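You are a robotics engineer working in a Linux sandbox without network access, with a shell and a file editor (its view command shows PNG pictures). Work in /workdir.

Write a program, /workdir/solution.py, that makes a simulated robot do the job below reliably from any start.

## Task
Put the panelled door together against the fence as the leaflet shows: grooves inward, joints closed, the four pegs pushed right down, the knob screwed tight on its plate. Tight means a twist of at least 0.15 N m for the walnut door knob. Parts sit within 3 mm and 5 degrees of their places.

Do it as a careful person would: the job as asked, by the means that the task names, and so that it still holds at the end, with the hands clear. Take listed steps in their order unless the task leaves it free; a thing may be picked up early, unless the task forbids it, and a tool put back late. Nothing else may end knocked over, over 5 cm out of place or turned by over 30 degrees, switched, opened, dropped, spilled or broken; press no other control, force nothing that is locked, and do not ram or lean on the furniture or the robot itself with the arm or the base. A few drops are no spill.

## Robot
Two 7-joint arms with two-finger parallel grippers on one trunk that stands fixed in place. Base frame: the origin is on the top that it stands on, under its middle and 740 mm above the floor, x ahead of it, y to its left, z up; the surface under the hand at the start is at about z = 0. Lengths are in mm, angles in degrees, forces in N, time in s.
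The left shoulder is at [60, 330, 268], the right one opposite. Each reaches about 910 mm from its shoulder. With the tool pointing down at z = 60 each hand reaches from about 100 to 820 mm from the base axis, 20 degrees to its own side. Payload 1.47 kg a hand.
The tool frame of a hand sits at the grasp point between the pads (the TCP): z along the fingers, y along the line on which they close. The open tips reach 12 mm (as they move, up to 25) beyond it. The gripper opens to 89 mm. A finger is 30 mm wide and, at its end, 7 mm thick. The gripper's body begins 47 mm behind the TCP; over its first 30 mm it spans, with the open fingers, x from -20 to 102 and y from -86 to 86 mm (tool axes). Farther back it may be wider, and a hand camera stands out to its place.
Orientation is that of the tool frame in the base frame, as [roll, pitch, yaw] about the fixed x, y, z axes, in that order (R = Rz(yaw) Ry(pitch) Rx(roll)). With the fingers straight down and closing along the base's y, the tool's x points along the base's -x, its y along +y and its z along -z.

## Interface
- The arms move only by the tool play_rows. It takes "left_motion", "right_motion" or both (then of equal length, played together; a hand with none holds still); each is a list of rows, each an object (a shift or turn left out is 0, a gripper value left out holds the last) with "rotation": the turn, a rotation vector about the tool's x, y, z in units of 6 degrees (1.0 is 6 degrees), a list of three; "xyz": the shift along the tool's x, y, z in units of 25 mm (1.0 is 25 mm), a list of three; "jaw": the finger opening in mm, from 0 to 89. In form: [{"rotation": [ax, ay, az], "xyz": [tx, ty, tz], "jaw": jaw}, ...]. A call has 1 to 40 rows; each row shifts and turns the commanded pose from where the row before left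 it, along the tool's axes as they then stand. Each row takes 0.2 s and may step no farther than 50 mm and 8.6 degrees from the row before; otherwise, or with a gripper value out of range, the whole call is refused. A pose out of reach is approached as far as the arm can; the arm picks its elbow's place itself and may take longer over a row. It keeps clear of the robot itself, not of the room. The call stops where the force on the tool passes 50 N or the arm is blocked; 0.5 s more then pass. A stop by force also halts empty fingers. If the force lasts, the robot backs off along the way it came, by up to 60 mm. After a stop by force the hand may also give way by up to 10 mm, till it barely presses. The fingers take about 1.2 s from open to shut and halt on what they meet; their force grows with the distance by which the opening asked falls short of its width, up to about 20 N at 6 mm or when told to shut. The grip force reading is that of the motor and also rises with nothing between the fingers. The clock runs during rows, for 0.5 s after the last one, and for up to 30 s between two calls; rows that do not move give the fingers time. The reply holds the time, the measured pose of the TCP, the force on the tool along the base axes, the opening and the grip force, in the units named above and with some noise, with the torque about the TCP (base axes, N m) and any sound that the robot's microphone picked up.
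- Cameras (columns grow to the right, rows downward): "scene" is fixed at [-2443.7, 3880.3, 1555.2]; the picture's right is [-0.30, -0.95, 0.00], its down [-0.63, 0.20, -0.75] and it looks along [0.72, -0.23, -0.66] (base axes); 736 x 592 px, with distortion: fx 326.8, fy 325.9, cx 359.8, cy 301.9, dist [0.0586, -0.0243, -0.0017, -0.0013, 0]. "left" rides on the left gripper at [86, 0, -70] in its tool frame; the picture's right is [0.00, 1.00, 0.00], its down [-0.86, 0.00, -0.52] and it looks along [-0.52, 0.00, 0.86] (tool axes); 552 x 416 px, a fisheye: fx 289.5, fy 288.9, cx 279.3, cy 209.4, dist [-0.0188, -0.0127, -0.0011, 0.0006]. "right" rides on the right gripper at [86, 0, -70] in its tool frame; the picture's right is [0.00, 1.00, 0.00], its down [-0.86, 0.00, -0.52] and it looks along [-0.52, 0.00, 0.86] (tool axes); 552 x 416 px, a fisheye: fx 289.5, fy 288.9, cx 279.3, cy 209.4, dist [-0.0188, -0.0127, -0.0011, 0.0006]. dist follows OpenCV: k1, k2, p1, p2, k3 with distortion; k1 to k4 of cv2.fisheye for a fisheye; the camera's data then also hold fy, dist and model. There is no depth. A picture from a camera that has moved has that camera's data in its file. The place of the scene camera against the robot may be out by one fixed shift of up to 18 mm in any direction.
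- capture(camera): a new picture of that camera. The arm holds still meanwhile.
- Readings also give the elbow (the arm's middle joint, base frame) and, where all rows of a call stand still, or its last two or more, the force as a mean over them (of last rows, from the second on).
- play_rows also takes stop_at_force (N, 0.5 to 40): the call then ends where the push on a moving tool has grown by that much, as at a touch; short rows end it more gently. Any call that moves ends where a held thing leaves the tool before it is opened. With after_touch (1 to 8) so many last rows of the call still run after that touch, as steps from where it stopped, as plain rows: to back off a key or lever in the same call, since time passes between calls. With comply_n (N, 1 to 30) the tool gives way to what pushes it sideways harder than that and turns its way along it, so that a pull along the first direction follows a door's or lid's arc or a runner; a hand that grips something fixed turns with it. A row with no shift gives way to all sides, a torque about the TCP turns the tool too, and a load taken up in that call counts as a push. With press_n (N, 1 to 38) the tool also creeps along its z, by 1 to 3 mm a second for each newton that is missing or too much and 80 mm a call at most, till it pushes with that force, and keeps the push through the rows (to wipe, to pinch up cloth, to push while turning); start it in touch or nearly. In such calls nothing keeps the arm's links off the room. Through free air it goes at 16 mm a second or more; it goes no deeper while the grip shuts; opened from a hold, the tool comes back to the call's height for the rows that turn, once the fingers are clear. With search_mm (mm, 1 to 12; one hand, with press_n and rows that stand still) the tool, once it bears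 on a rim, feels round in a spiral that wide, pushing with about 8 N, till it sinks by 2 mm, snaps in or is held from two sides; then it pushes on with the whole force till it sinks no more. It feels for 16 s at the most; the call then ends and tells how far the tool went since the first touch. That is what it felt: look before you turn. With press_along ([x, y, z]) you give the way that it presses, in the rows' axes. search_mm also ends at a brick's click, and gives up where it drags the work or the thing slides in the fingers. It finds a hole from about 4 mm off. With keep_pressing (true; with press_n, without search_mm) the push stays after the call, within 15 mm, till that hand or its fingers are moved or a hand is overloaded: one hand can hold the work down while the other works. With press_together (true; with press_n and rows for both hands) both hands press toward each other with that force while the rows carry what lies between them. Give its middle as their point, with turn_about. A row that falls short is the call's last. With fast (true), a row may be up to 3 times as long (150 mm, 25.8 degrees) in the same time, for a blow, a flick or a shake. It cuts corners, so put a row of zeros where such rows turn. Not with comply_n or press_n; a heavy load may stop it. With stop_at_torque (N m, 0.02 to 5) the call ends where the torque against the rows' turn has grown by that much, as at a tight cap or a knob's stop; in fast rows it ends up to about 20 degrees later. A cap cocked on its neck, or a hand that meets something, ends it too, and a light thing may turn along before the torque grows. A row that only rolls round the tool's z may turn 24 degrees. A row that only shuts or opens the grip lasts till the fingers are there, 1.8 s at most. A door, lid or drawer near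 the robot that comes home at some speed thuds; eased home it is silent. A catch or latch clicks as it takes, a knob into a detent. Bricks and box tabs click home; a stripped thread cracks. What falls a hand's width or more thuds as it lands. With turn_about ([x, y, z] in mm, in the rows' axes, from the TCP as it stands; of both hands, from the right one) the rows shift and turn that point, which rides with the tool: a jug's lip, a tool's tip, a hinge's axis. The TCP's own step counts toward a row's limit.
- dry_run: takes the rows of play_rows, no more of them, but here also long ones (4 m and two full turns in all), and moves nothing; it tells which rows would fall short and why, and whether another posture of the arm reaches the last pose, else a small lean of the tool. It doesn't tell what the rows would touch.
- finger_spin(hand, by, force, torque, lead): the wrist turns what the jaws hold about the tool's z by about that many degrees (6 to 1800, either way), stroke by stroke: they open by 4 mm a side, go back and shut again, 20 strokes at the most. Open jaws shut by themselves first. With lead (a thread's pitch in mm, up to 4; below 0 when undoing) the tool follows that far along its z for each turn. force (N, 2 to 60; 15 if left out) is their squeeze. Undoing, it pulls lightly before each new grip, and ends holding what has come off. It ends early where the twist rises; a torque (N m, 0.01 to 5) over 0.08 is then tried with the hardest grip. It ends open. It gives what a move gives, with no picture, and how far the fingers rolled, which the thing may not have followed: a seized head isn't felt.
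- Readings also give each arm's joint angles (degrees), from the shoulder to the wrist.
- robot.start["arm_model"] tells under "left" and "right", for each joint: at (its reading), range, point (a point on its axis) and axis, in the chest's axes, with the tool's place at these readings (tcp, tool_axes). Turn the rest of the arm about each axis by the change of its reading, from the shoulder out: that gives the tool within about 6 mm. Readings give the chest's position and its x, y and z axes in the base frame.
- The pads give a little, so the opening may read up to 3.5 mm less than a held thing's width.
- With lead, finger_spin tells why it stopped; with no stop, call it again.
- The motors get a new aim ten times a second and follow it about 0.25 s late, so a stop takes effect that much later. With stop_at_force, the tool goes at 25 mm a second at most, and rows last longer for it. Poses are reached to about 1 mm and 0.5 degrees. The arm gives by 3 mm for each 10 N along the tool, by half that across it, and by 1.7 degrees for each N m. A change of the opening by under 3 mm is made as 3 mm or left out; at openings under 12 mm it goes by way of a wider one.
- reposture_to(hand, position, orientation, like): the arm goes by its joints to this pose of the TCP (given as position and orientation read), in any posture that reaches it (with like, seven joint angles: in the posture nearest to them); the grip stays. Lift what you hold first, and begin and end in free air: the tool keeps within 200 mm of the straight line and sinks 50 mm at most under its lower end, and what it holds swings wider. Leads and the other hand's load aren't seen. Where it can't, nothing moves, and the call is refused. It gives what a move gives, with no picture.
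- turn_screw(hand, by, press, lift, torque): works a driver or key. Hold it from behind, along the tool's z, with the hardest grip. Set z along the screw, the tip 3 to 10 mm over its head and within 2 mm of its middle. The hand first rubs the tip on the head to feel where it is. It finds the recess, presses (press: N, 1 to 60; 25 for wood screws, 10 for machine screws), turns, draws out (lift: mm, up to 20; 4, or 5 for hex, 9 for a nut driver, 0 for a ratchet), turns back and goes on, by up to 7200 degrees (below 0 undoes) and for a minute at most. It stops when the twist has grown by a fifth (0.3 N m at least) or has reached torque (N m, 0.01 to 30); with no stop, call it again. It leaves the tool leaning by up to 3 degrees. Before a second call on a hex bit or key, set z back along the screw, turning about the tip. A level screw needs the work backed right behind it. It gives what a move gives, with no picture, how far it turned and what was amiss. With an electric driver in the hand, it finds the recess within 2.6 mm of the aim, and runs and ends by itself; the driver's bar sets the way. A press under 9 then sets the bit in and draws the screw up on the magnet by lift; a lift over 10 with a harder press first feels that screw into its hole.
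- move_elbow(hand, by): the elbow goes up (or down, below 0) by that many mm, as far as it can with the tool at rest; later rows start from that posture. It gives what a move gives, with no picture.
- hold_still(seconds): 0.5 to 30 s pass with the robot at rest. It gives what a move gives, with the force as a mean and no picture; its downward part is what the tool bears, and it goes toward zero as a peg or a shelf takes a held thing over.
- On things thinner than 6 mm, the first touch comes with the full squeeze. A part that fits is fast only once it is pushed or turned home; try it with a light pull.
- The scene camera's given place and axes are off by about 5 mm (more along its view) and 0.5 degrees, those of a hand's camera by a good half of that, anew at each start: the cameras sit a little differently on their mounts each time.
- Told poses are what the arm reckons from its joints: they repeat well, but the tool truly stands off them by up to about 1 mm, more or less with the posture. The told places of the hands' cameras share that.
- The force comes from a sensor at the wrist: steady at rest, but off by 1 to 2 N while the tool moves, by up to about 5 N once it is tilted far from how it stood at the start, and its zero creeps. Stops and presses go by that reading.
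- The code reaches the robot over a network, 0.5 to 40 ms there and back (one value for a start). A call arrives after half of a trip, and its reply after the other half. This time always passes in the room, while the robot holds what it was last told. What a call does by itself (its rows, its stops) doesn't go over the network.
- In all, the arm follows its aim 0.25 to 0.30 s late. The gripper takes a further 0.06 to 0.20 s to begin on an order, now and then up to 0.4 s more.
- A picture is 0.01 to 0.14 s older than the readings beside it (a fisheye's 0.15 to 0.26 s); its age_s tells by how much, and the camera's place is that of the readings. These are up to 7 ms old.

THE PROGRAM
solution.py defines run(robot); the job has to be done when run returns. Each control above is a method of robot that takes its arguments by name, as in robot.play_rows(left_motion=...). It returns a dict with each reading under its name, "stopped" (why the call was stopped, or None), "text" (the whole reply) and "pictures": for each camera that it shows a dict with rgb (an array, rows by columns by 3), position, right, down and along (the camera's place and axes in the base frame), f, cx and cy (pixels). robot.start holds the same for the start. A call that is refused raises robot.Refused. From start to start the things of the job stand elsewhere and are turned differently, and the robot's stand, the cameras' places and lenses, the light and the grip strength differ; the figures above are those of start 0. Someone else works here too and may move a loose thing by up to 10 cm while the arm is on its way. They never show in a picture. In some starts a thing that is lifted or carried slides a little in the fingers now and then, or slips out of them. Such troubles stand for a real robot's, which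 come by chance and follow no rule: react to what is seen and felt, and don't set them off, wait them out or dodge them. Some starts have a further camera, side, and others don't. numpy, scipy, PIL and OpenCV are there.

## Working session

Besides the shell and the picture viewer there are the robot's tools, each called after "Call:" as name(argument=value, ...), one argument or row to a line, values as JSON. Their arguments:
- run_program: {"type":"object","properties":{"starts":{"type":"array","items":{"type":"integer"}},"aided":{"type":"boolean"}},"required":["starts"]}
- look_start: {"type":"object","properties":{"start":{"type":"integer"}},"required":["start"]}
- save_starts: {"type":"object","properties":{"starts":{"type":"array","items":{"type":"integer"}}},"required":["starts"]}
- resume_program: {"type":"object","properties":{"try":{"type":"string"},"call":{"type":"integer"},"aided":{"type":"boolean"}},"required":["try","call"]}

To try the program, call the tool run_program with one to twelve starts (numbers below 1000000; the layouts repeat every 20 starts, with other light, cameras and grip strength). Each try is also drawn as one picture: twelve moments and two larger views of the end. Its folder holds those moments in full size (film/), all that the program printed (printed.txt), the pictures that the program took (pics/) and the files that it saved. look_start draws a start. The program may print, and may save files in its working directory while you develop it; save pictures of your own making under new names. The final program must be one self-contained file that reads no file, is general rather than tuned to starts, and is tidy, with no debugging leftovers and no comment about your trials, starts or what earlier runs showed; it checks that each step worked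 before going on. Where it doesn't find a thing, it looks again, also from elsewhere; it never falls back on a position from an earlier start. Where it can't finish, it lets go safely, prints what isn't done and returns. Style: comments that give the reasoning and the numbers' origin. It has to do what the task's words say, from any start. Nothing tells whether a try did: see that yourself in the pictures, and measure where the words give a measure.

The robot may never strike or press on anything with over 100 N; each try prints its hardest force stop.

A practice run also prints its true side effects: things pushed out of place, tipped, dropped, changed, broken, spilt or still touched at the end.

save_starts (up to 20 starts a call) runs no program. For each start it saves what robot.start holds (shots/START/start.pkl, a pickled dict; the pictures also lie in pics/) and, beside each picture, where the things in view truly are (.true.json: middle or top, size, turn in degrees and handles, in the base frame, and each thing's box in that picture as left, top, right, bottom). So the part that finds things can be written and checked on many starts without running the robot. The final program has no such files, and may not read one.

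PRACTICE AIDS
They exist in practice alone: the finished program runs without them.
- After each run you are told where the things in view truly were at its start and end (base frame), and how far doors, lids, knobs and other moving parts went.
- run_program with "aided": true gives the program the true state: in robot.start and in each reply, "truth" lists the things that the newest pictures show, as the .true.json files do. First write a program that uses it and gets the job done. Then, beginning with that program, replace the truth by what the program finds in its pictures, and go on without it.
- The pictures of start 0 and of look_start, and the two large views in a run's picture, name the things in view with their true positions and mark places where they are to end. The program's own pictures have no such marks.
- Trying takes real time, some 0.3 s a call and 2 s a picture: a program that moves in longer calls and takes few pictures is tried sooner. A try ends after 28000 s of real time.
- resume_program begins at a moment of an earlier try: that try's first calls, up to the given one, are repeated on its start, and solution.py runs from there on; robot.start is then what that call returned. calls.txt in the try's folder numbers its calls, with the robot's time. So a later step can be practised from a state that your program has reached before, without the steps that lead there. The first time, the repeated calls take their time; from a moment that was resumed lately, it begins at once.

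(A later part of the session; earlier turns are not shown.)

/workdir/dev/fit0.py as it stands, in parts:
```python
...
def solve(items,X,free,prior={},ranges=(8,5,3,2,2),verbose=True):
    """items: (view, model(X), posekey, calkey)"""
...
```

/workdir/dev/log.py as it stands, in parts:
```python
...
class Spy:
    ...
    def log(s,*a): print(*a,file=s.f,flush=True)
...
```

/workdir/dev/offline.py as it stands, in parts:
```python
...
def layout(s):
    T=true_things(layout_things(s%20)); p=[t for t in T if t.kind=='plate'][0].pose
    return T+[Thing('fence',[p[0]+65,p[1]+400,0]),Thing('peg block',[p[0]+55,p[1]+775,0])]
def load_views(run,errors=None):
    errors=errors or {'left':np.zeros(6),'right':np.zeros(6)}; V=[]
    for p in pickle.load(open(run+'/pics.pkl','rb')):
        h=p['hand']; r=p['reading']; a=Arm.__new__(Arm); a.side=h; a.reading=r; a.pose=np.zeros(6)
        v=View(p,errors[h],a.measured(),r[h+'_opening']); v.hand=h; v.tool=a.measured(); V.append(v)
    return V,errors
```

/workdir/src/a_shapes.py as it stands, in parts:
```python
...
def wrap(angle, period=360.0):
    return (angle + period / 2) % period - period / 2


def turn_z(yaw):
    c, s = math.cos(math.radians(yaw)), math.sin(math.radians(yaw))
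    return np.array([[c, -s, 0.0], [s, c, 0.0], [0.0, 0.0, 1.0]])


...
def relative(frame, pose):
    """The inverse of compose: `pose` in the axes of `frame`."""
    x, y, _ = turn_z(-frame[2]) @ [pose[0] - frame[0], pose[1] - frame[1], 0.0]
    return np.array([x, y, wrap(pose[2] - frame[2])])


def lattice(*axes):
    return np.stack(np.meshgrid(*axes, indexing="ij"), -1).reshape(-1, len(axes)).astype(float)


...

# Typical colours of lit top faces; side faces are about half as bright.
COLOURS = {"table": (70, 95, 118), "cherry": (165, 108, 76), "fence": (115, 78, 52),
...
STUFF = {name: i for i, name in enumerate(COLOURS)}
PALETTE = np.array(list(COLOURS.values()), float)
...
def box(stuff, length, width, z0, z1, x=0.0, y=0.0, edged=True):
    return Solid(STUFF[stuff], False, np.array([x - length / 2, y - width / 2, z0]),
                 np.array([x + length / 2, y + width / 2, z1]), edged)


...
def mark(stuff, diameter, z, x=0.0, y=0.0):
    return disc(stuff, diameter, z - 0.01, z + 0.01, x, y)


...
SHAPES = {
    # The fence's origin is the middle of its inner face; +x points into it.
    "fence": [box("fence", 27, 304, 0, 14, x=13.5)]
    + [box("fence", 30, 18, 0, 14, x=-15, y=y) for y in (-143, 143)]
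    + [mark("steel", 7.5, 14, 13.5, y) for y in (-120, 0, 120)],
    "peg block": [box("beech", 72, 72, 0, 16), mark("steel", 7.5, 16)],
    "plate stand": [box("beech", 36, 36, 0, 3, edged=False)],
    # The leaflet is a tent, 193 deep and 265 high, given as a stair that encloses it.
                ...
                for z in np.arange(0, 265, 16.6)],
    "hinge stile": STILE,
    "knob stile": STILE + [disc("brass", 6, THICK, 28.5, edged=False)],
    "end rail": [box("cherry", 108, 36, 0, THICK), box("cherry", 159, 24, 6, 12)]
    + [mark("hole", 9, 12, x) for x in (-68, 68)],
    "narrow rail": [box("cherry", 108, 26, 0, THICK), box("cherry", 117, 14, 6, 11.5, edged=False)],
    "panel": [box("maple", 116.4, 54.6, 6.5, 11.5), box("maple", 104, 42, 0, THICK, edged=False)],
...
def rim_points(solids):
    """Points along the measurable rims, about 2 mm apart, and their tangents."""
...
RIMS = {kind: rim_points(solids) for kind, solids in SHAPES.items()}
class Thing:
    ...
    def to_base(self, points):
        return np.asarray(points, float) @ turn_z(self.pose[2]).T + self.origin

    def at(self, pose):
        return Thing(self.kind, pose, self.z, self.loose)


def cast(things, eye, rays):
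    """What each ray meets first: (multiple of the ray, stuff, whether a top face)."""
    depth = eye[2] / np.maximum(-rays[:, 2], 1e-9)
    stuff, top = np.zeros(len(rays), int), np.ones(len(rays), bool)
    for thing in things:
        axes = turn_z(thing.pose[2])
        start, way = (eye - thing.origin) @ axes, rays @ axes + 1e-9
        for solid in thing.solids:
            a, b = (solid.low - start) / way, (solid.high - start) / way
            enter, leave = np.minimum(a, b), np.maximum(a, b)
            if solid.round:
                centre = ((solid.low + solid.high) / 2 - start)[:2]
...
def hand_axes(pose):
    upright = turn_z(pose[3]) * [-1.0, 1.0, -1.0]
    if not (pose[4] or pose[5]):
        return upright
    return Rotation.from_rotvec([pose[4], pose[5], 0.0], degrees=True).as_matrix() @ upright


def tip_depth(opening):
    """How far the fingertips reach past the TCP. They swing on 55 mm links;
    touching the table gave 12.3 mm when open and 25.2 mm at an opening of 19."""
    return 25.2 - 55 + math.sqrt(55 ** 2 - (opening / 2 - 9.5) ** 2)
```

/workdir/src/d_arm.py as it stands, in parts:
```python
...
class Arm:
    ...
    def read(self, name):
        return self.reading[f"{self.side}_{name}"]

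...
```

View /workdir/v/a.png

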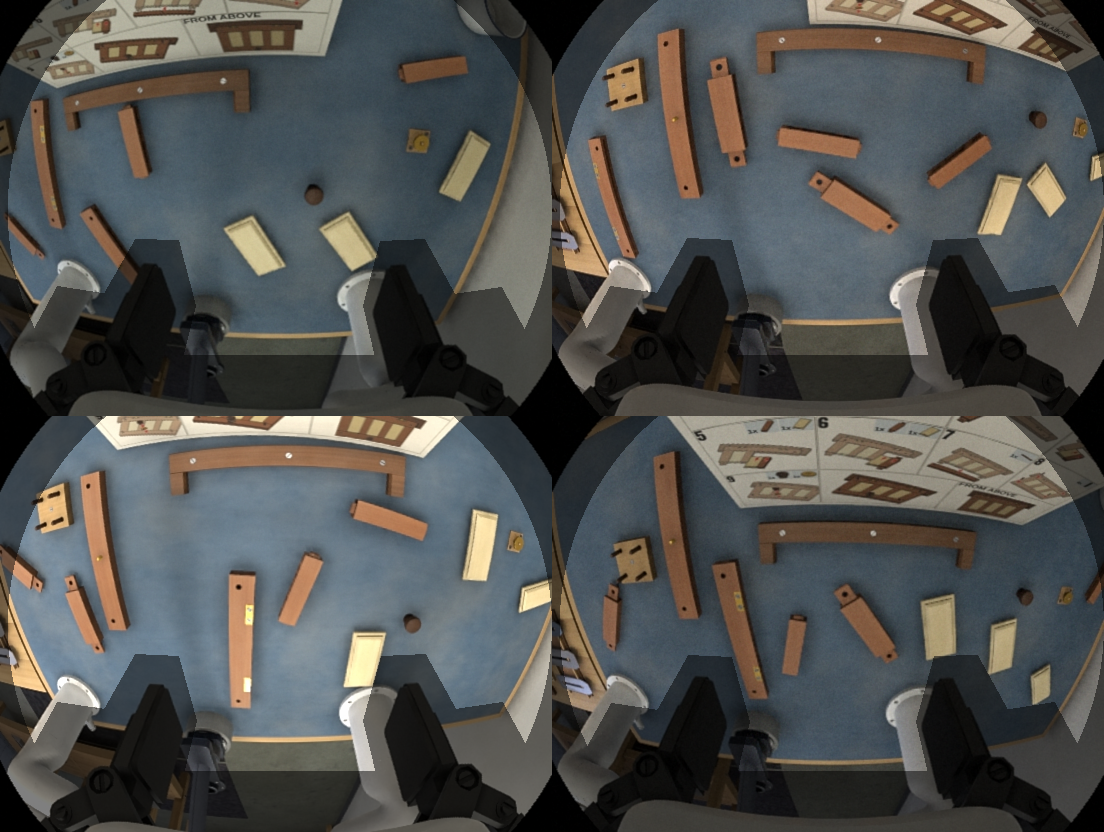

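```bash
cd /workdir && python3 - <<'E'
import re
s=open('src/a_shapes.py').read()
a=s.index('# Typical colours'); b=s.index('STUFF =')
s=s[:a]+'''# Median colours of lit top faces; side faces are about half as bright.
COLOURS = {"table": (75, 88, 97), "cherry": (140, 95, 67), "fence": (109, 77, 54),
           "maple": (198, 176, 131), "beech": (160, 127, 83), "brass": (140, 110, 48),
           "walnut": (72, 53, 41), "hole": (35, 25, 22), "steel": (125, 125, 125),
           "paper": (185, 180, 165)}
'''+s[b:]
s=s.replace('''    def at(self, pose):
        return Thing(self.kind, pose, self.z, self.loose)
''','''    def at(self, pose):
        return Thing(self.kind, pose, self.z, self.loose)

    def heights(self, points, margin=0.0):
        """The height of the thing, grown sideways by `margin`, over points of the table."""
        local = (points[..., :2] - self.pose[:2]) @ turn_z(self.pose[2])[:2, :2]
        heights = np.zeros(points.shape[:-1])
        for solid in self.solids:
            half = (solid.high - solid.low)[:2] / 2
            off = np.abs(local - solid.low[:2] - half)
            outside = (np.linalg.norm(off, axis=-1) - half[0] if solid.round
                       else np.linalg.norm(np.maximum(off - half, 0), axis=-1))
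            heights = np.maximum(heights, (outside <= margin) * (self.z + solid.high[2]))
        return heights
''')
s=s.replace('''def lattice(''','''def unit(vectors):
    return vectors / np.maximum(np.linalg.norm(vectors, axis=-1, keepdims=True), 1e-9)


def apart(a, b):
    return math.hypot(a[0] - b[0], a[1] - b[1])


def lattice(''')
open('src/a_shapes.py','w').write(s)
E
cat > src/b_view.py <<'E'
# --------------------------------------------------------------------------
# Seeing
# --------------------------------------------------------------------------

def tint(rgb):
    """Colours in terms where distance tells materials apart: two ratios, and
    brightness at a low weight, because light and shade change it."""
    red, green, blue = np.moveaxis(np.log(np.asarray(rgb, np.float32) + 4), -1, 0)
    return np.stack([red - green, green - blue, 0.25 * green], -1)


class View:
    """One fisheye picture. `error` is its camera's mounting error (three shifts
    and three turns in the camera's axes), shared by all views of that camera."""

    def __init__(self, picture, error, tool, opening):
        self.picture, self.error, self.f = picture, error, picture["f"]
        self.told_eye = np.array(picture["position"], float)
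        self.told_axes = Rotation.from_matrix([picture[k] for k in ("right", "down", "along")]).as_matrix()
        rgb, hidden = picture["rgb"].astype(np.float32), self.hidden(tool, opening)
        # The table is the bluest large thing in view, and serves as the grey card.
        some = cv2.blur(rgb, (5, 5))[~hidden][::7]
        some = some[some[:, 1] > 0.5 * np.median(some[:, 1])]
        blueness = np.log((some[:, 2] + 4) / (some[:, 0] + 4))
        table = np.median(some[blueness > np.percentile(blueness, 92) - 0.15], axis=0)
        self.rgb = rgb * (PALETTE[STUFF["table"]] / table).astype(np.float32)
        self.tints = tint(cv2.GaussianBlur(self.rgb, (0, 0), 0.7))
        self.rgb[hidden] = self.tints[hidden] = np.nan

    @property
    def eye(self):
        return self.told_eye + self.error[:3] @ self.told_axes

    @property
    def axes(self):
        return Rotation.from_rotvec(self.error[3:], degrees=True).as_matrix() @ self.told_axes

    def project(self, points):
        x, y, z = np.moveaxis((points - self.eye) @ self.axes.T, -1, 0)
        r = np.hypot(x, y)
        angle = np.minimum(np.arctan2(r, z), 1.5)
        scale = angle * np.polyval([*self.picture["dist"][::-1], 1.0], angle ** 2) / np.maximum(r, 1e-9)
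        return np.stack([self.picture["cx"] + self.f * x * scale,
                         self.picture["cy"] + self.picture["fy"] * y * scale], -1)

    def hidden(self, tool, opening):
        """Pixels that show the gripper or lie outside the image circle."""
        rows, columns = np.indices(self.picture["rgb"].shape[:2])
        radius = np.hypot(columns - self.picture["cx"], rows - self.picture["cy"])
        mask = ((radius > 0.94 * self.f) | (rows > self.picture["cy"] + 0.5 * self.f)).astype(np.uint8)
        slack = 1.0 if self.error.any() else 4.5  # for the mounting error while it is unknown
        tip, inner = tip_depth(opening), opening / 2 - slack
        finger = ((-15 - slack, 15 + slack), (inner, inner + 11 + 2 * slack), (tip - 40, tip + slack))
        links = ((-18, 16 + slack), (inner - 3, inner + 42), (-55, tip - 33 + slack))
        for (xs, ys, zs), side in itertools.product((finger, links), (-1, 1)):
            corners = (lattice(xs, ys, zs) * [1, side, 1]) @ hand_axes(tool).T + tool[:3]
            cv2.fillConvexPoly(mask, cv2.convexHull(self.project(corners).round().astype(np.int32)), 1)
        return mask > 0

    def sample(self, image, points):
        """An image's values at points of the base frame; NaN where it has none."""
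        pixels = self.project(points).astype(np.float32)
        found = cv2.remap(image, pixels if pixels.ndim == 3 else pixels[None], None,
                          cv2.INTER_LINEAR, borderValue=(np.nan,) * 3)
        return found.reshape(points.shape[:-1] + image.shape[2:])

    def colours(self, points):
        return self.sample(self.rgb, points)

    def likeness(self, stuff, points):
        """From 0 to 1, how much the points look like that stuff; NaN where unseen."""
        off = self.tints - tint(PALETTE[stuff])
        if stuff == STUFF["table"]:
            # Its stains are up to 0.1 warmer than its median, white things 0.25 and more.
            return self.sample(np.clip((0.21 - off[..., 0] - off[..., 1]) / 0.1, 0, 1), points)
        return self.sample(np.exp(-(np.linalg.norm(off, axis=-1) / 0.22) ** 4), points)


# `points` are in the thing's axes. Each was seen in a plane through the eye, whose
# normal (camera axes) is scaled to give distances in pixels. `sought` counts the
# points that the picture should have shown.
Match = namedtuple("Match", "view thing points normals sought")


def match_rims(view, thing, things, reach):
    """Looks for the thing's rims within `reach` pixels of where its pose puts them."""
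    local, tangents = RIMS[thing.kind]
    inside = np.isfinite(view.colours(thing.to_base(local))[:, 0])
    local, tangents = local[inside], tangents[inside] @ turn_z(thing.pose[2]).T
    rays = thing.to_base(local) - view.eye
    pixel = np.linalg.norm(rays, axis=1, keepdims=True) / view.f
    across = unit(np.cross(rays, tangents)) * pixel

    # Predict the colours on both sides of each point, and keep the clean steps.
    near = [t for t in things if apart(t.pose, thing.pose) < t.radius + thing.radius + 30]
    shades = []
    for offset in (-3, -0.3, 0.3, 3):
        _, stuff, top = cast(near, view.eye, rays + offset * across)
        shades.append(PALETTE[stuff] * np.where(top, 1.0, 0.5)[:, None])
    # Shadows on the blue table change red least. Walnut and steel need red less blue.
    mix = np.where(np.abs(shades[2] - shades[1])[:, :1] > 28, [1.0, 0.0, 0.0], [1.0, 0.0, -1.0])
    before, low, high, after = (np.array(shades) * mix).sum(-1)
    step = high - low
    clean = (np.abs(step) > np.maximum(25, 2 * np.maximum(np.abs(before - low), np.abs(after - high))))
    clean &= cast(near, view.eye, rays)[0] > 1 - 0.4 / (pixel[:, 0] * view.f)
    local, tangents, rays, pixel, across = (a[clean] for a in (local, tangents, rays, pixel, across))
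    if not len(local):
        return Match(view, thing, local, local, 0)

    # The steepest rise along each profile, to a fraction of a pixel by a parabola.
    offsets = np.arange(-reach - 2, reach + 2.1, 0.5)
    line = view.eye + rays[:, None] + across[:, None] * offsets[:, None]
    profile = sum(view.colours(line + (k * tangents * pixel)[:, None]) for k in (-1, 0, 1)) / 3
    signal = (profile * (mix * np.sign(step)[:, None])[clean, None]).sum(-1)
    whole, count = np.isfinite(signal).all(1), len(offsets) - 8
    rise = np.nan_to_num(sum(signal[:, 4 + k:4 + k + count] - signal[:, 4 - k:4 - k + count] for k in (1, 2, 3)) / 3)
    peak = rise.argmax(1)
    at = np.clip(peak, 1, count - 2)
    left, middle, right = (rise[np.arange(len(at)), at + k] for k in (-1, 0, 1))
    shift = offsets[at + 4] + 0.25 * (left - right) / np.minimum(left - 2 * middle + right, -1e-6)
    found = whole & (peak == at) & (middle > 7)
    normals = unit(np.cross(rays + across * shift[:, None], tangents)) @ view.axes.T / pixel
    return Match(view, thing, local[found], normals[found], int(whole.sum()))


def misfits(match):
    """The distance in pixels of each matched point from where it was seen."""
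    view = match.view
    return (((match.thing.to_base(match.points) - view.eye) @ view.axes.T) * match.normals).sum(1)


def refine(views, free, things, reaches=(6, 3, 2), cameras=()):
    """Fits the poses of the `free` things, and the errors of the given `cameras`, to
    the rims in the views. Returns for each thing the share of its rims that agree."""
    unknowns = [thing.pose for thing in free] + list(cameras)
    first = dict(zip(map(id, unknowns), np.cumsum([0] + [len(u) for u in unknowns])))
    # Weak pulls keep what the pictures leave open: poses stay, and camera errors are
    # about 3 mm and 0.3 degrees. A point's misfit counts as one pixel.
    expected = np.concatenate([thing.pose for thing in free] + [np.zeros(6)] * len(cameras))
    pull = np.array([4.0] * 3 * len(free) + [3.0, 3.0, 3.0, 0.3, 0.3, 0.3] * len(cameras)) ** -2
    for reach in reaches:
        matches = [match_rims(view, thing, things, reach) for view in views for thing in free]
        for tolerance in (reach / 2, reach / 4, reach / 6):
            normal, gradient = np.diag(pull), pull * (np.concatenate(unknowns) - expected)
            for match in matches:
                view, pose = match.view, match.thing.pose
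                points, normals = match.thing.to_base(match.points), match.normals @ view.axes
                turning = np.radians(np.cross(points - match.thing.origin, normals)[:, 2:])
                slopes, columns = [normals[:, :2], turning], [first[id(pose)] + np.arange(3)]
                if id(view.error) in first:
                    slopes += [-match.normals, np.radians(np.cross((points - view.eye) @ view.axes.T, match.normals))]
                    columns.append(first[id(view.error)] + np.arange(6))
                slopes, columns, off = np.hstack(slopes), np.concatenate(columns), misfits(match)
                weighted = slopes.T / (1 + (off / tolerance) ** 2)
                normal[np.ix_(columns, columns)] += weighted @ slopes
                gradient[columns] += weighted @ off
            change = np.linalg.solve(normal, gradient)
            for unknown in unknowns:
                unknown -= change[first[id(unknown)]:][:len(unknown)]
    shares = []
    for thing in free:
        own = [match for match in matches if match.thing is thing]
        agree = sum(int((np.abs(misfits(match)) < 1.2).sum()) for match in own)
        shares.append(agree / max(sum(match.sought for match in own), 12))
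    return shares


E
cat > src/c_table.py <<'E'
# --------------------------------------------------------------------------
# The table as a map of 2 mm cells, as far as the arms reach
# --------------------------------------------------------------------------

CELL = 2.0
GRID = np.stack(np.meshgrid(np.arange(-120, 800, CELL), np.arange(-960, 860, CELL), indexing="ij"), -1)
TALL = 290.0  # the height given to what no camera saw past: a little over the leaflet's


def window(pose, radius):
    low = np.maximum((pose[:2] - radius - GRID[0, 0]) / CELL, 0).astype(int)
    high = np.maximum((pose[:2] + radius - GRID[0, 0]) / CELL + 2, 0).astype(int)
    return slice(low[0], high[0]), slice(low[1], high[1])


def height_map(things, margin):
    heights = np.zeros(GRID.shape[:2], np.float32)
    for thing in things:
        cells = window(thing.pose, thing.radius + margin)
        heights[cells] = np.maximum(heights[cells], thing.heights(GRID[cells], margin))
    return heights


def blob(radius):
    size = 2 * round(radius / CELL) + 1
    return cv2.getStructuringElement(cv2.MORPH_ELLIPSE, (size, size))


class Survey:
    """Finds things by their outlines in a set of views, laid over each other."""

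    def __init__(self, views):
        self.views = views

    @staticmethod
    def plane(z):
        return np.dstack([GRID, np.full(GRID.shape[:2], z)]).astype(np.float32)

    def see_through(self, z):
        """Where some camera sees the bare table through the plane at height z."""
        return np.max([np.nan_to_num(view.likeness(STUFF["table"], self.plane(z))) for view in self.views], axis=0)

    def evidence(self, solid):
        """From -1 (empty) to 1 (filled by the solid's stuff) at the height of its top."""
        plane, total, weights = self.plane(solid.high[2]), 0.0, 1e-6
        for view in self.views:
            likeness = view.likeness(solid.stuff, plane)
            weight = np.isfinite(likeness) * unit(view.eye - plane)[..., 2] ** 6  # steep views count most
            total, weights = total + weight * np.nan_to_num(likeness), weights + weight
        empty = self.see_through(solid.high[2])
        return ((1 - empty) * total / weights - empty).astype(np.float32)

    @staticmethod
    def outline(kind, yaw):
        """A filter that gives 2 on evidence with just that shape and empty room round it."""
        thing = Thing(kind, [0.0, 0.0, yaw])
        steps = np.arange(-round(thing.radius / CELL) - 6, round(thing.radius / CELL) + 7) * CELL
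        inside = (thing.heights(lattice(steps, steps)) > 0).reshape(len(steps), -1).astype(np.uint8)
        ring = cv2.dilate(inside, blob(10)) - cv2.dilate(inside, blob(2))
        return (inside / inside.sum() - ring / ring.sum()).astype(np.float32)

    def find(self, kind, count, known, yaws=range(0, 180, 3), evidence=None):
        """Up to `count` things of that kind, away from the `known` ones."""
        evidence = self.evidence(SHAPES[kind][0]) if evidence is None else evidence
        evidence[height_map(known, 3) > 0] = -0.3
        best, best_yaw = np.full(evidence.shape, -2.0, np.float32), np.zeros(evidence.shape)
        for yaw in yaws:
            score = cv2.filter2D(evidence, -1, self.outline(kind, yaw), borderType=cv2.BORDER_CONSTANT)
            best_yaw[score > best] = yaw
            best = np.maximum(best, score)
        found = []
        while len(found) < count and best.max() > 0.9:
            cell = np.unravel_index(best.argmax(), best.shape)
            found.append(Thing(kind, [*GRID[cell], best_yaw[cell]]))
            found[-1].score = best.max()
            best[height_map(found[-1:], 10) > 0] = -2
        return found

    def clutter(self, known):
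        """How high whatever else there is may stand: walls, the arms' bases, a mug."""
        heights = np.full(GRID.shape[:2], TALL, np.float32)
        for z in (160, 100, 50, 0):
            heights[self.see_through(z) > 0.5] = z
        heights[height_map(known, 14) > 0] = 0
        return cv2.morphologyEx(heights, cv2.MORPH_OPEN, blob(8))


E
cat > /tmp/a.py <<'E'
exec(open('/workdir/dev/offline.py').read())
ims=[]
for s in(0,3,6,17):
    V,E=load_views(f'runs/007_start{s}'); T=layout(s); t0=time.time()
    S=Survey(V[:7]); K=[]
    K+=S.find('fence',1,K,range(-12,13,2))
    K+=S.find('leaflet',1,K,range(-12,13),evidence=(1-2*S.see_through(0)).astype(np.float32))
    for k,n,y in(('hinge stile',2,range(0,180,3)),('end rail',2,range(0,180,3)),('narrow rail',2,range(0,180,3)),('panel',3,range(0,180,3)),('peg block',1,range(-45,45,3)),('plate stand',1,range(-45,45,5)),('knob',1,[0])):
        K+=S.find(k,n,K,y)
    print(s,time.time()-t0)
    def rep():
        for k in K:
            t=min((t for t in T if t.kind!='peg'),key=lambda t:apart(t.pose,k.pose)); d=k.pose-t.pose; d[2]=wrap(d[2],180)
            print('   %s/%s %.2f %s'%(k.kind[:6],t.kind[:6],k.score,d.round(1)),end='')
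        print()
    rep()
    C=S.clutter(K); H=np.maximum(C,height_map(K,0))
    ims.append(np.hstack([(np.sqrt(H/290)*255),(S.evidence(SHAPES['hinge stile'][0])+1)*127])[::-1,::-1].astype(np.uint8))
cv2.imwrite('v/a.png',cv2.resize(np.vstack(ims),None,fx=.6,fy=.6,interpolation=cv2.INTER_AREA))
E
python3 /tmp/a.py
```

```text
0 11.853375911712646
   fence/fence 1.83 [0. 4. 0.]   leafle/leafle 1.17 [1. 2. 0.]   hinge /hinge  1.68 [3. 2. 1.]   hinge /knob s 1.43 [1. 2. 1.]   end ra/end ra 1.68 [-3. -2.  1.]   end ra/end ra 1.34 [ 5.  0. -1.]   narrow/narrow 1.87 [-2.  0.  0.]   narrow/narrow 1.77 [-2.  3.  2.]   panel/panel 1.93 [-3.  0.  0.]   panel/panel 1.90 [0. 4. 0.]   panel/panel 1.80 [0. 4. 0.]   peg bl/peg bl 1.77 [ 0. -1.  0.]   plate /plate 1.26 [ -1.   0. -85.]   knob/knob 1.72 [ 0.  2. 89.]
3 10.560956716537476
   fence/fence 1.56 [2. 2. 0.]   hinge /knob s 1.88 [1. 2. 1.]   hinge /hinge  1.61 [ 1. -1.  0.]   end ra/end ra 1.80 [3. 1. 1.]   end ra/end ra 1.77 [ 5.  2. -1.]   narrow/narrow 1.82 [0. 2. 0.]   narrow/narrow 1.80 [3. 0. 2.]   panel/panel 1.83 [0. 1. 1.]   panel/panel 1.77 [1. 4. 0.]   panel/panel 1.63 [0. 5. 0.]   peg bl/peg bl 1.80 [2. 1. 0.]   plate /plate 1.28 [ 1.  2. 85.]   knob/knob 1.69 [  0.   2. -19.]
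6 10.652244567871094
   fence/fence 1.74 [2. 0. 0.]   leafle/leafle 0.99 [ 2. -6. -1.]   hinge /knob s 1.85 [1. 0. 1.]   hinge /hinge  1.63 [-1.  0. -1.]   end ra/end ra 1.75 [0. 1. 0.]   end ra/end ra 1.69 [2. 0. 0.]   narrow/narrow 1.88 [2. 1. 0.]   narrow/narrow 1.80 [ 1. -1.  2.]   panel/panel 1.83 [ 1. -1.  1.]   panel/panel 1.67 [-1. -1.  0.]   panel/panel 1.65 [ 1. -1. -1.]   peg bl/peg bl 1.80 [ 2. -1. -3.]   plate /plate 1.38 [  1.  -2. -90.]   knob/knob 1.84 [ 1. -1. 13.]
17 10.499110221862793
   fence/fence 1.79 [0. 4. 0.]   hinge /knob s 1.83 [ 2.  5. -1.]   hinge /hinge  1.74 [ 2.  4. -1.]   end ra/end ra 1.79 [-1.  4. -2.]   end ra/end ra 1.65 [ 4.  0. -2.]   narrow/narrow 1.80 [ 4.  4. -1.]   narrow/narrow 1.37 [-6.  4. -3.]   panel/panel 1.85 [-3.  1.  0.]   panel/panel 1.75 [-4.  2. -1.]   panel/panel 1.67 [-7.  2.  1.]   peg bl/peg bl 1.72 [2. 3. 0.]   plate /plate 1.35 [ -5.   2. -85.]   knob/knob 1.66 [ -4.   3. -33.]
```

View /workdir/v/a.png

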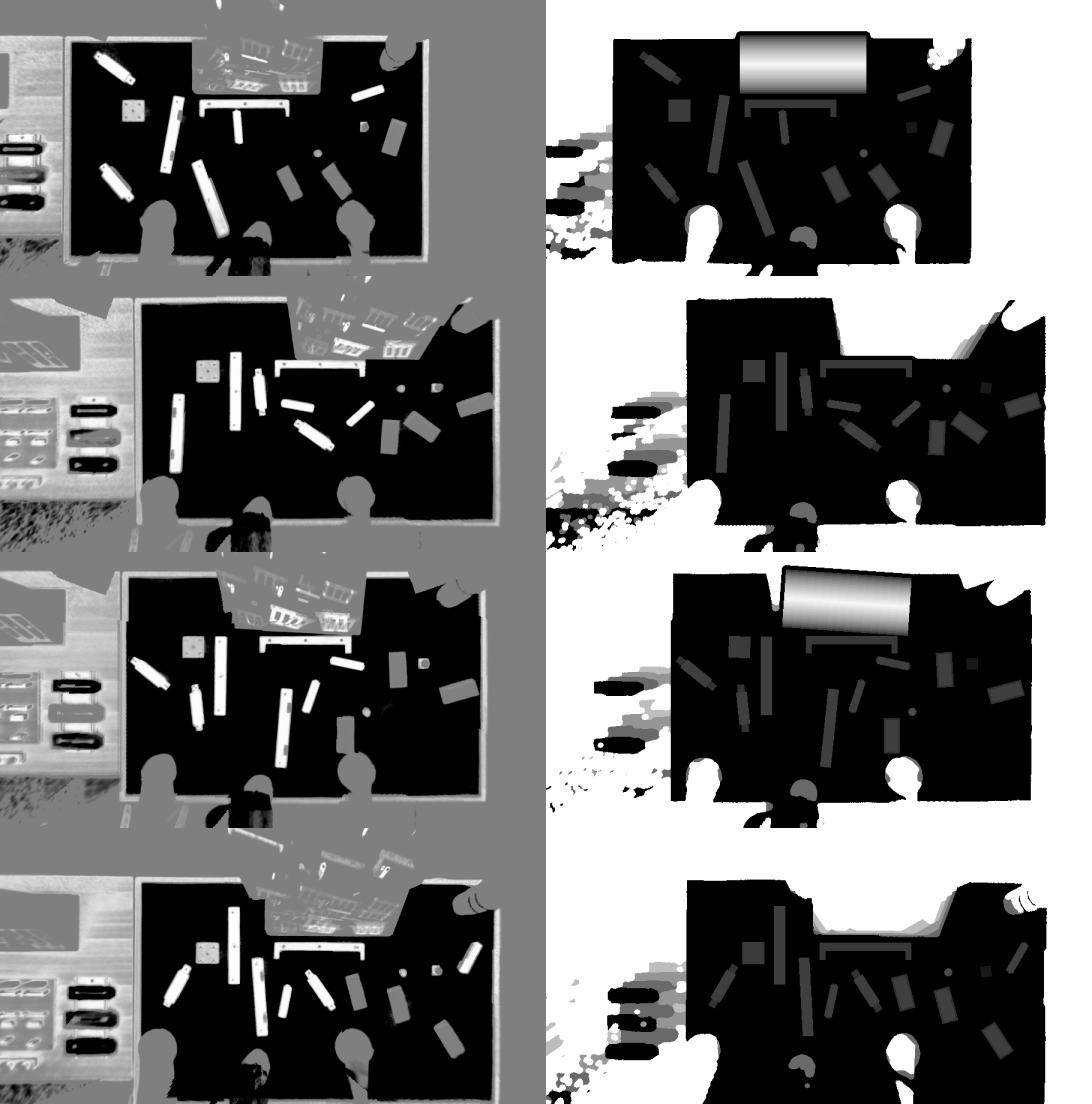

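```bash
cd /workdir && cat > /tmp/a.py <<'E'
exec(open('/workdir/dev/offline.py').read())
rs=np.random.RandomState(0)
for s in(0,3,6,17):
    V,E=load_views(f'runs/007_start{s}'); T=layout(s); t0=time.time()
    T=[t for t in T if t.kind not in('plate',)]
    K=[t.at(t.pose+(rs.randn(3)*[2,2,1] if t.kind not in('peg','leaflet') else 0)) for t in T]
    F=[k for k in K if k.kind not in('peg','leaflet')]
    sh=refine(V[:7],F,K,(6,4,3,2),cameras=list(E.values()))
    print(s,'%.1fs'%(time.time()-t0),E['left'],E['right'],np.array(sh))
    def rep():
        D=np.array([k.pose-t.pose for k,t in zip(K,T) if k in F]); print('   ',D[:,0].round(1),'\n   ',D[:,1].round(1),'\n   ',D[:,2].round(1))
    rep()
    sh=refine(V[:11]+V[-5:],F,K,(4,3,2),cameras=list(E.values()))
    print(' ','%.1fs'%(time.time()-t0),E['left'],E['right'],np.array(sh)); rep()
    print([k.kind[:7] for k in F])
E
python3 /tmp/a.py; python3 - <<'E'
import pickle,numpy as np
P=pickle.load(open('/workdir/runs/004_start0/pics.pkl','rb'))
print(type(P),len(P), [ (p.get('tag'),np.round(p['position'])) if isinstance(p,dict) else p[0] for p in (P if isinstance(P,list) else [])][:40] or list(P))
E
```

```text
0 0.9s [ 1.27  0.05 -6.92  0.1   0.02  0.2 ] [ 3.32 -1.14 -0.49 -0.05  0.19 -0.02] [1.   1.   1.   1.   1.   1.   1.   1.   1.   1.   0.98 0.94]
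    [ 0.1  0.4 -0.6 -0.4  0.  -0.4  0.2  0.2 -0.5  0.3  0.5 -0.3] 
    [ 0.6  0.8  1.6 -0.1  0.9  0.5  0.5  0.6  0.3  0.1  0.2  1.2] 
    [-0.3  0.1  0.3  0.1  0.6  0.3 -0.4 -0.1  0.1  1.1  0.   0.1]
  2.2s [ 0.46 -0.26 -5.88  0.13 -0.08  0.18] [ 3.08 -1.77 -0.54  0.02  0.16 -0.01] [1.   1.   0.99 1.   1.   1.   0.97 0.98 1.   1.   0.96 0.95]
    [ 0.1  0.3 -0.  -0.4 -0.2 -0.5  0.   0.3 -0.4  0.5  0.5 -0.3] 
    [ 0.7  0.6  1.3  0.1  0.2  0.1  0.4  0.5  0.4 -0.   0.4  1. ] 
    [-0.2  0.1  0.3  0.1  0.4  0.3 -0.4 -0.   0.2  1.   0.   0. ]
['hinge s', 'knob st', 'end rai', 'narrow ', 'end rai', 'narrow ', 'panel', 'panel', 'panel', 'knob', 'fence', 'peg blo']
3 1.2s [ 1.24 -0.5  -2.82  0.07  0.58 -0.28] [ 2.39  2.2   0.91 -0.15  0.06 -0.26] [1.   1.   1.   1.   1.   1.   1.   1.   1.   1.   0.98 0.94]
    [ 0.8  0.3  0.3  0.9  0.1  0.1 -0.3 -0.4 -0.8 -0.4  0.6  0.7] 
    [ 0.3  0.1 -0.4 -0.6  0.4 -0.   0.6  1.5  1.1 -0.4 -0.2 -0.1] 
    [-0.5  0.3  0.2  0.2 -0.4 -0.4 -0.3 -0.2  0.2 -0.5 -0.1 -0.1]
  2.9s [-0.57 -1.78 -1.64  0.25  0.38 -0.41] [ 2.25  2.13  0.84 -0.12  0.07 -0.26] [1.   0.99 1.   1.   1.   1.   0.97 1.   1.   1.   0.97 0.94]
    [ 1.2  0.2  0.2  0.7 -0.2 -0.3 -0.6 -0.8 -1.1 -0.6  0.5  0.8] 
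    [ 0.7  0.7 -0.1 -0.4  0.6 -0.3  0.8  1.5  1.2 -0.4  0.   0.4] 
    [-0.4  0.3  0.2  0.1 -0.5 -0.3 -0.2 -0.2  0.3 -0.5 -0.1 -0.1]
['hinge s', 'knob st', 'end rai', 'narrow ', 'end rai', 'narrow ', 'panel', 'panel', 'panel', 'knob', 'fence', 'peg blo']
6 1.1s [ 1.83  0.64  5.06  0.21 -0.   -0.04] [-1.33 -2.5   3.55  0.14  0.07 -0.23] [0.99 1.   1.   1.   0.98 1.   1.   1.   1.   1.   0.99 0.92]
    [-0.1  0.3 -0.5 -0.  -0.  -0.   0.4 -0.4 -0.1  0.3  0.3  0. ] 
    [0.4 0.4 1.  0.9 2.  0.5 1.4 1.4 2.5 0.5 0.8 1. ] 
    [ 0.2  0.  -0.1  0.1  0.3 -0.  -0.1  0.2  0.3 -1.5  0.1 -0.1]
  2.8s [ 0.33  0.16  6.17  0.19 -0.17 -0.17] [-1.7  -3.06  3.46  0.22  0.05 -0.26] [0.99 1.   0.99 1.   0.99 1.   0.95 1.   1.   1.   0.97 0.94]
    [-0.3  0.5  0.  -0.2  0.3 -0.4  0.4 -0.6 -0.4  0.   0.3  0.3] 
    [0.5 0.8 1.5 0.8 1.9 0.1 1.7 1.5 2.6 0.6 1.  1.1] 
    [ 0.2 -0.1 -0.3  0.1  0.3 -0.1 -0.4  0.2  0.3 -1.3 -0.  -0.1]
['hinge s', 'knob st', 'end rai', 'narrow ', 'end rai', 'narrow ', 'panel', 'panel', 'panel', 'knob', 'fence', 'peg blo']
17 1.3s [ 2.06 -1.61  1.09 -0.36  0.04  0.13] [ 3.17 -0.31 -1.6  -0.2  -0.22  0.25] [0.99 1.   1.   1.   1.   1.   1.   1.   1.   1.   0.97 0.94]
    [-0.1  0.5 -0.4  0.2  0.9 -1.3  0.1 -0.5 -0.2 -1.1  0.3  0.6] 
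    [0.7 0.7 0.7 0.9 0.  0.1 0.9 1.1 2.1 0.2 0.5 0.2] 
    [ 0.1 -0.6 -0.1 -0.  -0.2  0.1  0.3  0.4 -0.1  0.3 -0.1 -0.1]
  3.4s [ 0.66 -1.26  1.02 -0.35 -0.05  0.13] [ 3.18 -0.68 -1.61 -0.17 -0.23  0.27] [1.   1.   1.   1.   0.99 1.   0.91 0.95 1.   1.   0.97 0.94]
    [-0.1  0.5 -0.3  0.4  1.  -1.1  0.2 -0.2  0.1 -1.   0.4  0.5] 
    [ 0.6  0.8  0.4  0.6 -0.   0.2  1.   1.3  2.1  0.3  0.4  0.2] 
    [ 0.1 -0.6 -0.2 -0.1 -0.2  0.1  0.4  0.3 -0.1  0.3 -0.1 -0.1]
['hinge s', 'knob st', 'end rai', 'narrow ', 'end rai', 'narrow ', 'panel', 'panel', 'panel', 'knob', 'fence', 'peg blo']
<class 'list'> 21 [('panel', array([ 263., -433.,  136.])), ('panel', array([ 365., -380.,  136.])), ('panel', array([ 354., -380.,  159.])), ('narrow', array([ 463., -290.,  134.])), ('narrow', array([ 405., -375.,  152.])), ('narrow', array([ 403., -392.,  162.])), ('narrow', array([ 419., -389.,  174.])), ('plate', array([ 299., -361.,  130.])), ('plate', array([ 368., -361.,  142.])), ('knob', array([ 212., -202.,  130.])), ('knob', array([ 282., -202.,  142.])), ('end', array([510., 398., 145.])), ('end', array([501., 536., 129.])), ('end', array([516., 397., 155.])), ('end', array([536., 453., 193.])), ('pegs', array([349., 416., 148.])), ('pegs', array([436., 416., 170.])), ('hinge', array([347., 254., 178.])), ('hinge', array([365., 385., 145.])), ('hinge', array([342., 291., 210.])), ('hinge', array([226., 286., 184.]))]
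```

```bash
cd /workdir && cat > /tmp/a.py <<'E'
import pickle,numpy as np,cv2,sys
sys.path.insert(0,'dev'); from cam import project
P=pickle.load(open('/workdir/runs/004_start0/pics.pkl','rb'))
def crop(i,c,w,h=None):
    p=P[i]; u,v=project(p,np.array(c,float)).astype(int); h=h or w*3//4
    im=cv2.copyMakeBorder(p['rgb'],200,200,200,200,0)[v+200-h//2:v+200+h//2,u+200-w//2:u+200+w//2]
    return cv2.resize(im,(480,360),interpolation=cv2.INTER_CUBIC)
ims=[crop(0,(341,-458,9),300),crop(7,(375,-360,10),140),crop(8,(375,-360,10),140),crop(9,(288,-202,12),140),crop(10,(288,-202,12),140),crop(15,(430,415,20),240)]
cv2.imwrite('v/a.png',np.vstack([np.hstack(ims[:3]),np.hstack(ims[3:])])[...,::-1])
E
python3 /tmp/a.py
```

```text
(no output)
```

View /workdir/v/a.png

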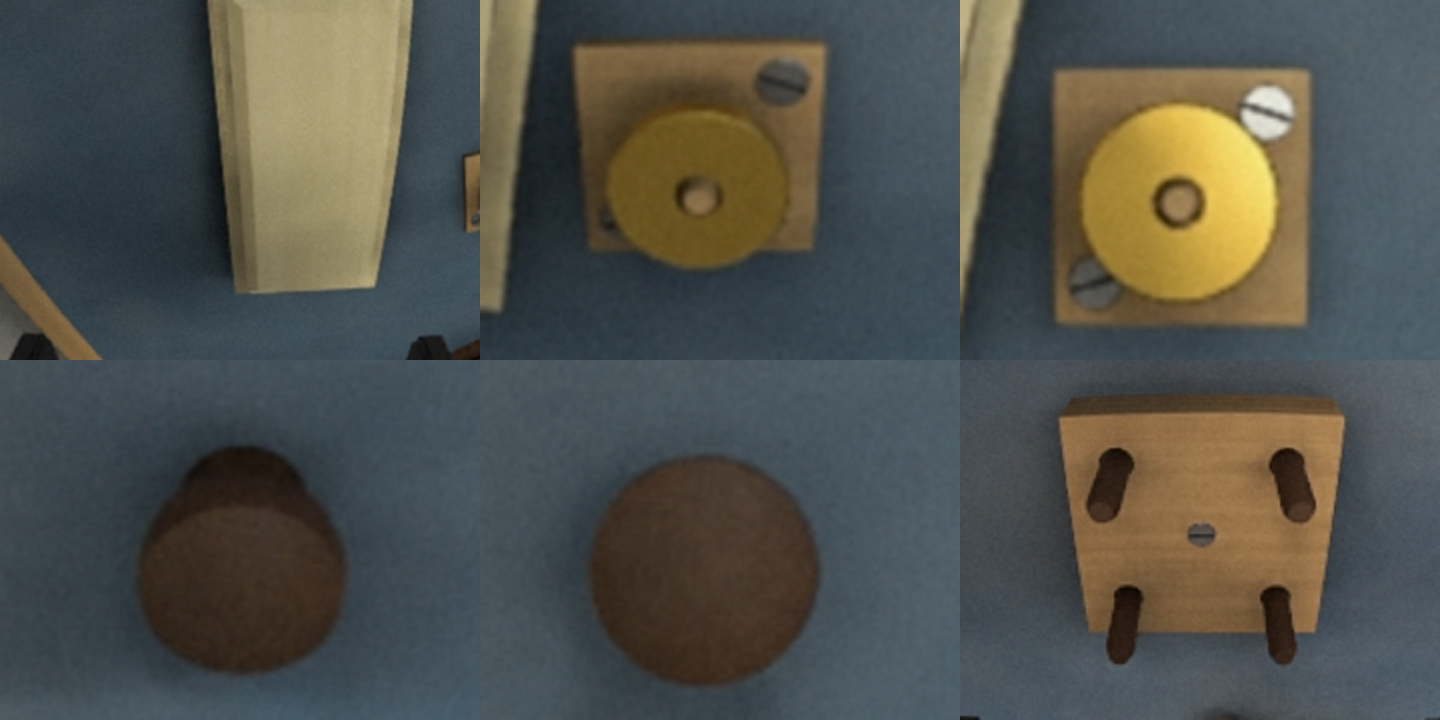

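```bash
cd /workdir && cat > /tmp/a.py <<'E'
exec(open('/workdir/dev/offline.py').read())
for s in(0,3,6,17):
    V,E=load_views(f'runs/007_start{s}'); T=[t for t in layout(s) if t.kind!='plate']
    F=[k for k in T if k.kind not in('peg','leaflet')]
    V=V[:11]+V[-5:]
    refine(V,F,T,(6,4,3,2),cameras=list(E.values()))
    for t in F:
        if t.kind in('end rail',):
            out=[]
            for v in V:
                e=relative(t.pose,[*v.eye[:2],0]); side=np.sign(e[1])
                P=np.array([[(x,side*18,z) for x in np.arange(-45,46,3.)] for z in(15,9,3)]); P=t.to_base(P)
                px=v.project(P); hgt=np.abs(np.cross(unit(px[1,-1]-px[1,0]),(px[0]-px[2]).mean(0)))*1.5
                c=v.colours(P)[...,0]; ok=np.isfinite(c).all(0)&(cast(T,v.eye,P[1]-v.eye)[0]>.97)
                if ok.sum()>10 and hgt>4 and abs(e[1])>18:
                    m=np.median(c[:,ok],1); out.append('%+d h%.0f %.2f/%.2f'%(side,hgt,m[1]/m[0],m[1]/m[2]))
            print(s,out)
    b=[t for t in T if t.kind=='peg block'][0]
    for h in(14,15,16,17,18):
      o=[]
      for w in(71,72,73):
        SHAPES['peg block']=[box('beech',w,w,0,h),mark('steel',7.5,h)]; RIMS['peg block']=rim_points(SHAPES['peg block']); b.solids=SHAPES['peg block']
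        refine(V[-5:],[b],T,(3,2)); r=np.concatenate([misfits(match_rims(v,b,T,2)) for v in V[-5:]]); o.append(np.minimum(abs(r),1.5).mean())
      print('  ',h,np.array(o),end='')
    print()
E
python3 /tmp/a.py 2>&1 | grep -v Depre
```

```text
  px=v.project(P); hgt=np.abs(np.cross(unit(px[1,-1]-px[1,0]),(px[0]-px[2]).mean(0)))*1.5
0 ['+1 h6 0.72/0.93', '+1 h6 0.72/0.91', '+1 h6 0.68/0.94', '+1 h7 0.62/1.03', '+1 h6 0.53/0.81', '+1 h13 0.54/0.82', '+1 h8 0.62/0.85']
0 ['+1 h13 0.75/0.96']
   14 [0.7  0.58 0.64]   15 [0.68 0.34 0.55]   16 [0.55 0.24 0.64]   17 [0.56 0.44 0.78]   18 [0.67 0.67 0.66]
3 ['-1 h6 0.70/1.02', '+1 h4 0.57/0.76', '+1 h7 0.48/0.88', '+1 h5 0.62/0.88', '+1 h13 0.48/0.77', '+1 h13 0.45/0.66', '+1 h9 0.55/0.78', '-1 h8 0.74/1.14', '-1 h13 0.82/1.13']
3 ['-1 h4 0.65/0.93', '-1 h7 0.75/1.07', '-1 h13 0.86/1.21', '-1 h12 0.89/1.17', '-1 h5 0.86/1.07']
   14 [0.66 0.65 0.73]   15 [0.81 0.46 0.48]   16 [0.75 0.28 0.41]   17 [0.66 0.32 0.56]   18 [0.58 0.58 0.7 ]
6 ['-1 h6 0.74/1.17', '-1 h4 0.61/0.99', '-1 h7 0.77/1.10', '-1 h10 0.91/1.27', '-1 h7 0.85/1.13', '+1 h7 0.81/0.99']
6 ['-1 h6 0.82/1.12', '-1 h6 0.87/1.01', '-1 h5 0.69/0.87', '-1 h6 0.79/1.05', '-1 h13 0.87/1.13', '-1 h14 0.89/1.22', '-1 h8 0.89/1.12']
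   14 [0.6  0.64 0.67]   15 [0.75 0.45 0.57]   16 [0.66 0.22 0.6 ]   17 [0.53 0.33 0.75]   18 [0.64 0.59 0.74]
17 ['+1 h4 0.72/1.09', '-1 h6 0.69/1.02', '-1 h8 0.88/1.15', '-1 h5 0.74/1.12', '+1 h5 0.89/1.16', '+1 h9 0.91/1.17']
17 ['+1 h4 0.72/1.07', '-1 h4 0.77/1.06', '-1 h6 0.81/1.01', '-1 h11 0.88/1.08', '-1 h6 0.82/1.06']
   14 [0.74 0.62 0.59]   15 [0.81 0.35 0.42]   16 [0.69 0.21 0.53]   17 [0.62 0.43 0.68]   18 [0.81 0.65 0.57]
```

```bash
cd /workdir && cat > /tmp/a.py <<'E'
exec(open('/workdir/dev/offline.py').read())
tiles=[]
for s in(0,3,6,17):
    V,E=load_views(f'runs/007_start{s}'); T=[t for t in layout(s) if t.kind!='plate']
    F=[k for k in T if k.kind not in('peg','leaflet')]
    V=V[:11]+V[-5:]
    refine(V,F,T,(6,4,3,2),cameras=list(E.values()))
    for n,t in enumerate([t for t in F if t.kind=='end rail']):
            for v in V:
                e=relative(t.pose,[*v.eye[:2],0]); side=np.sign(e[1])
                P=t.to_base(np.array([[(x,side*18,z) for x in np.arange(-45,46,3.)] for z in(15,9,3)]))
                px=v.project(P); a=unit(px[1,-1]-px[1,0]); b=(px[0]-px[2]).mean(0); hgt=abs(a[0]*b[1]-a[1]*b[0])*1.5
                c=v.colours(P)[...,0]; ok=np.isfinite(c).all(0)
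                if ok.sum()>10 and hgt>7.5 and abs(e[1])>18:
                    Q=t.to_base(np.array([[(x,side*18,z) for x in np.arange(-80,80,.5)] for z in np.arange(26,-8,-.5)]))
                    im=np.clip(np.nan_to_num(v.colours(Q))*1.7,0,255).astype(np.uint8)
                    cv2.putText(im,'%d.%d %+d h%.0f el%.0f'%(s,n,side,hgt,np.degrees(np.arctan2(e[1]*side-18,v.eye[2]-9))),(2,11),0,.4,(255,255,255)); tiles.append(im)
while len(tiles)%4: tiles.append(tiles[0]*0)
cv2.imwrite('v/a.png',np.vstack([np.hstack(tiles[i:i+4]) for i in range(0,len(tiles),4)])[...,::-1])
E
python3 /tmp/a.py
```

```text
(no output)
```

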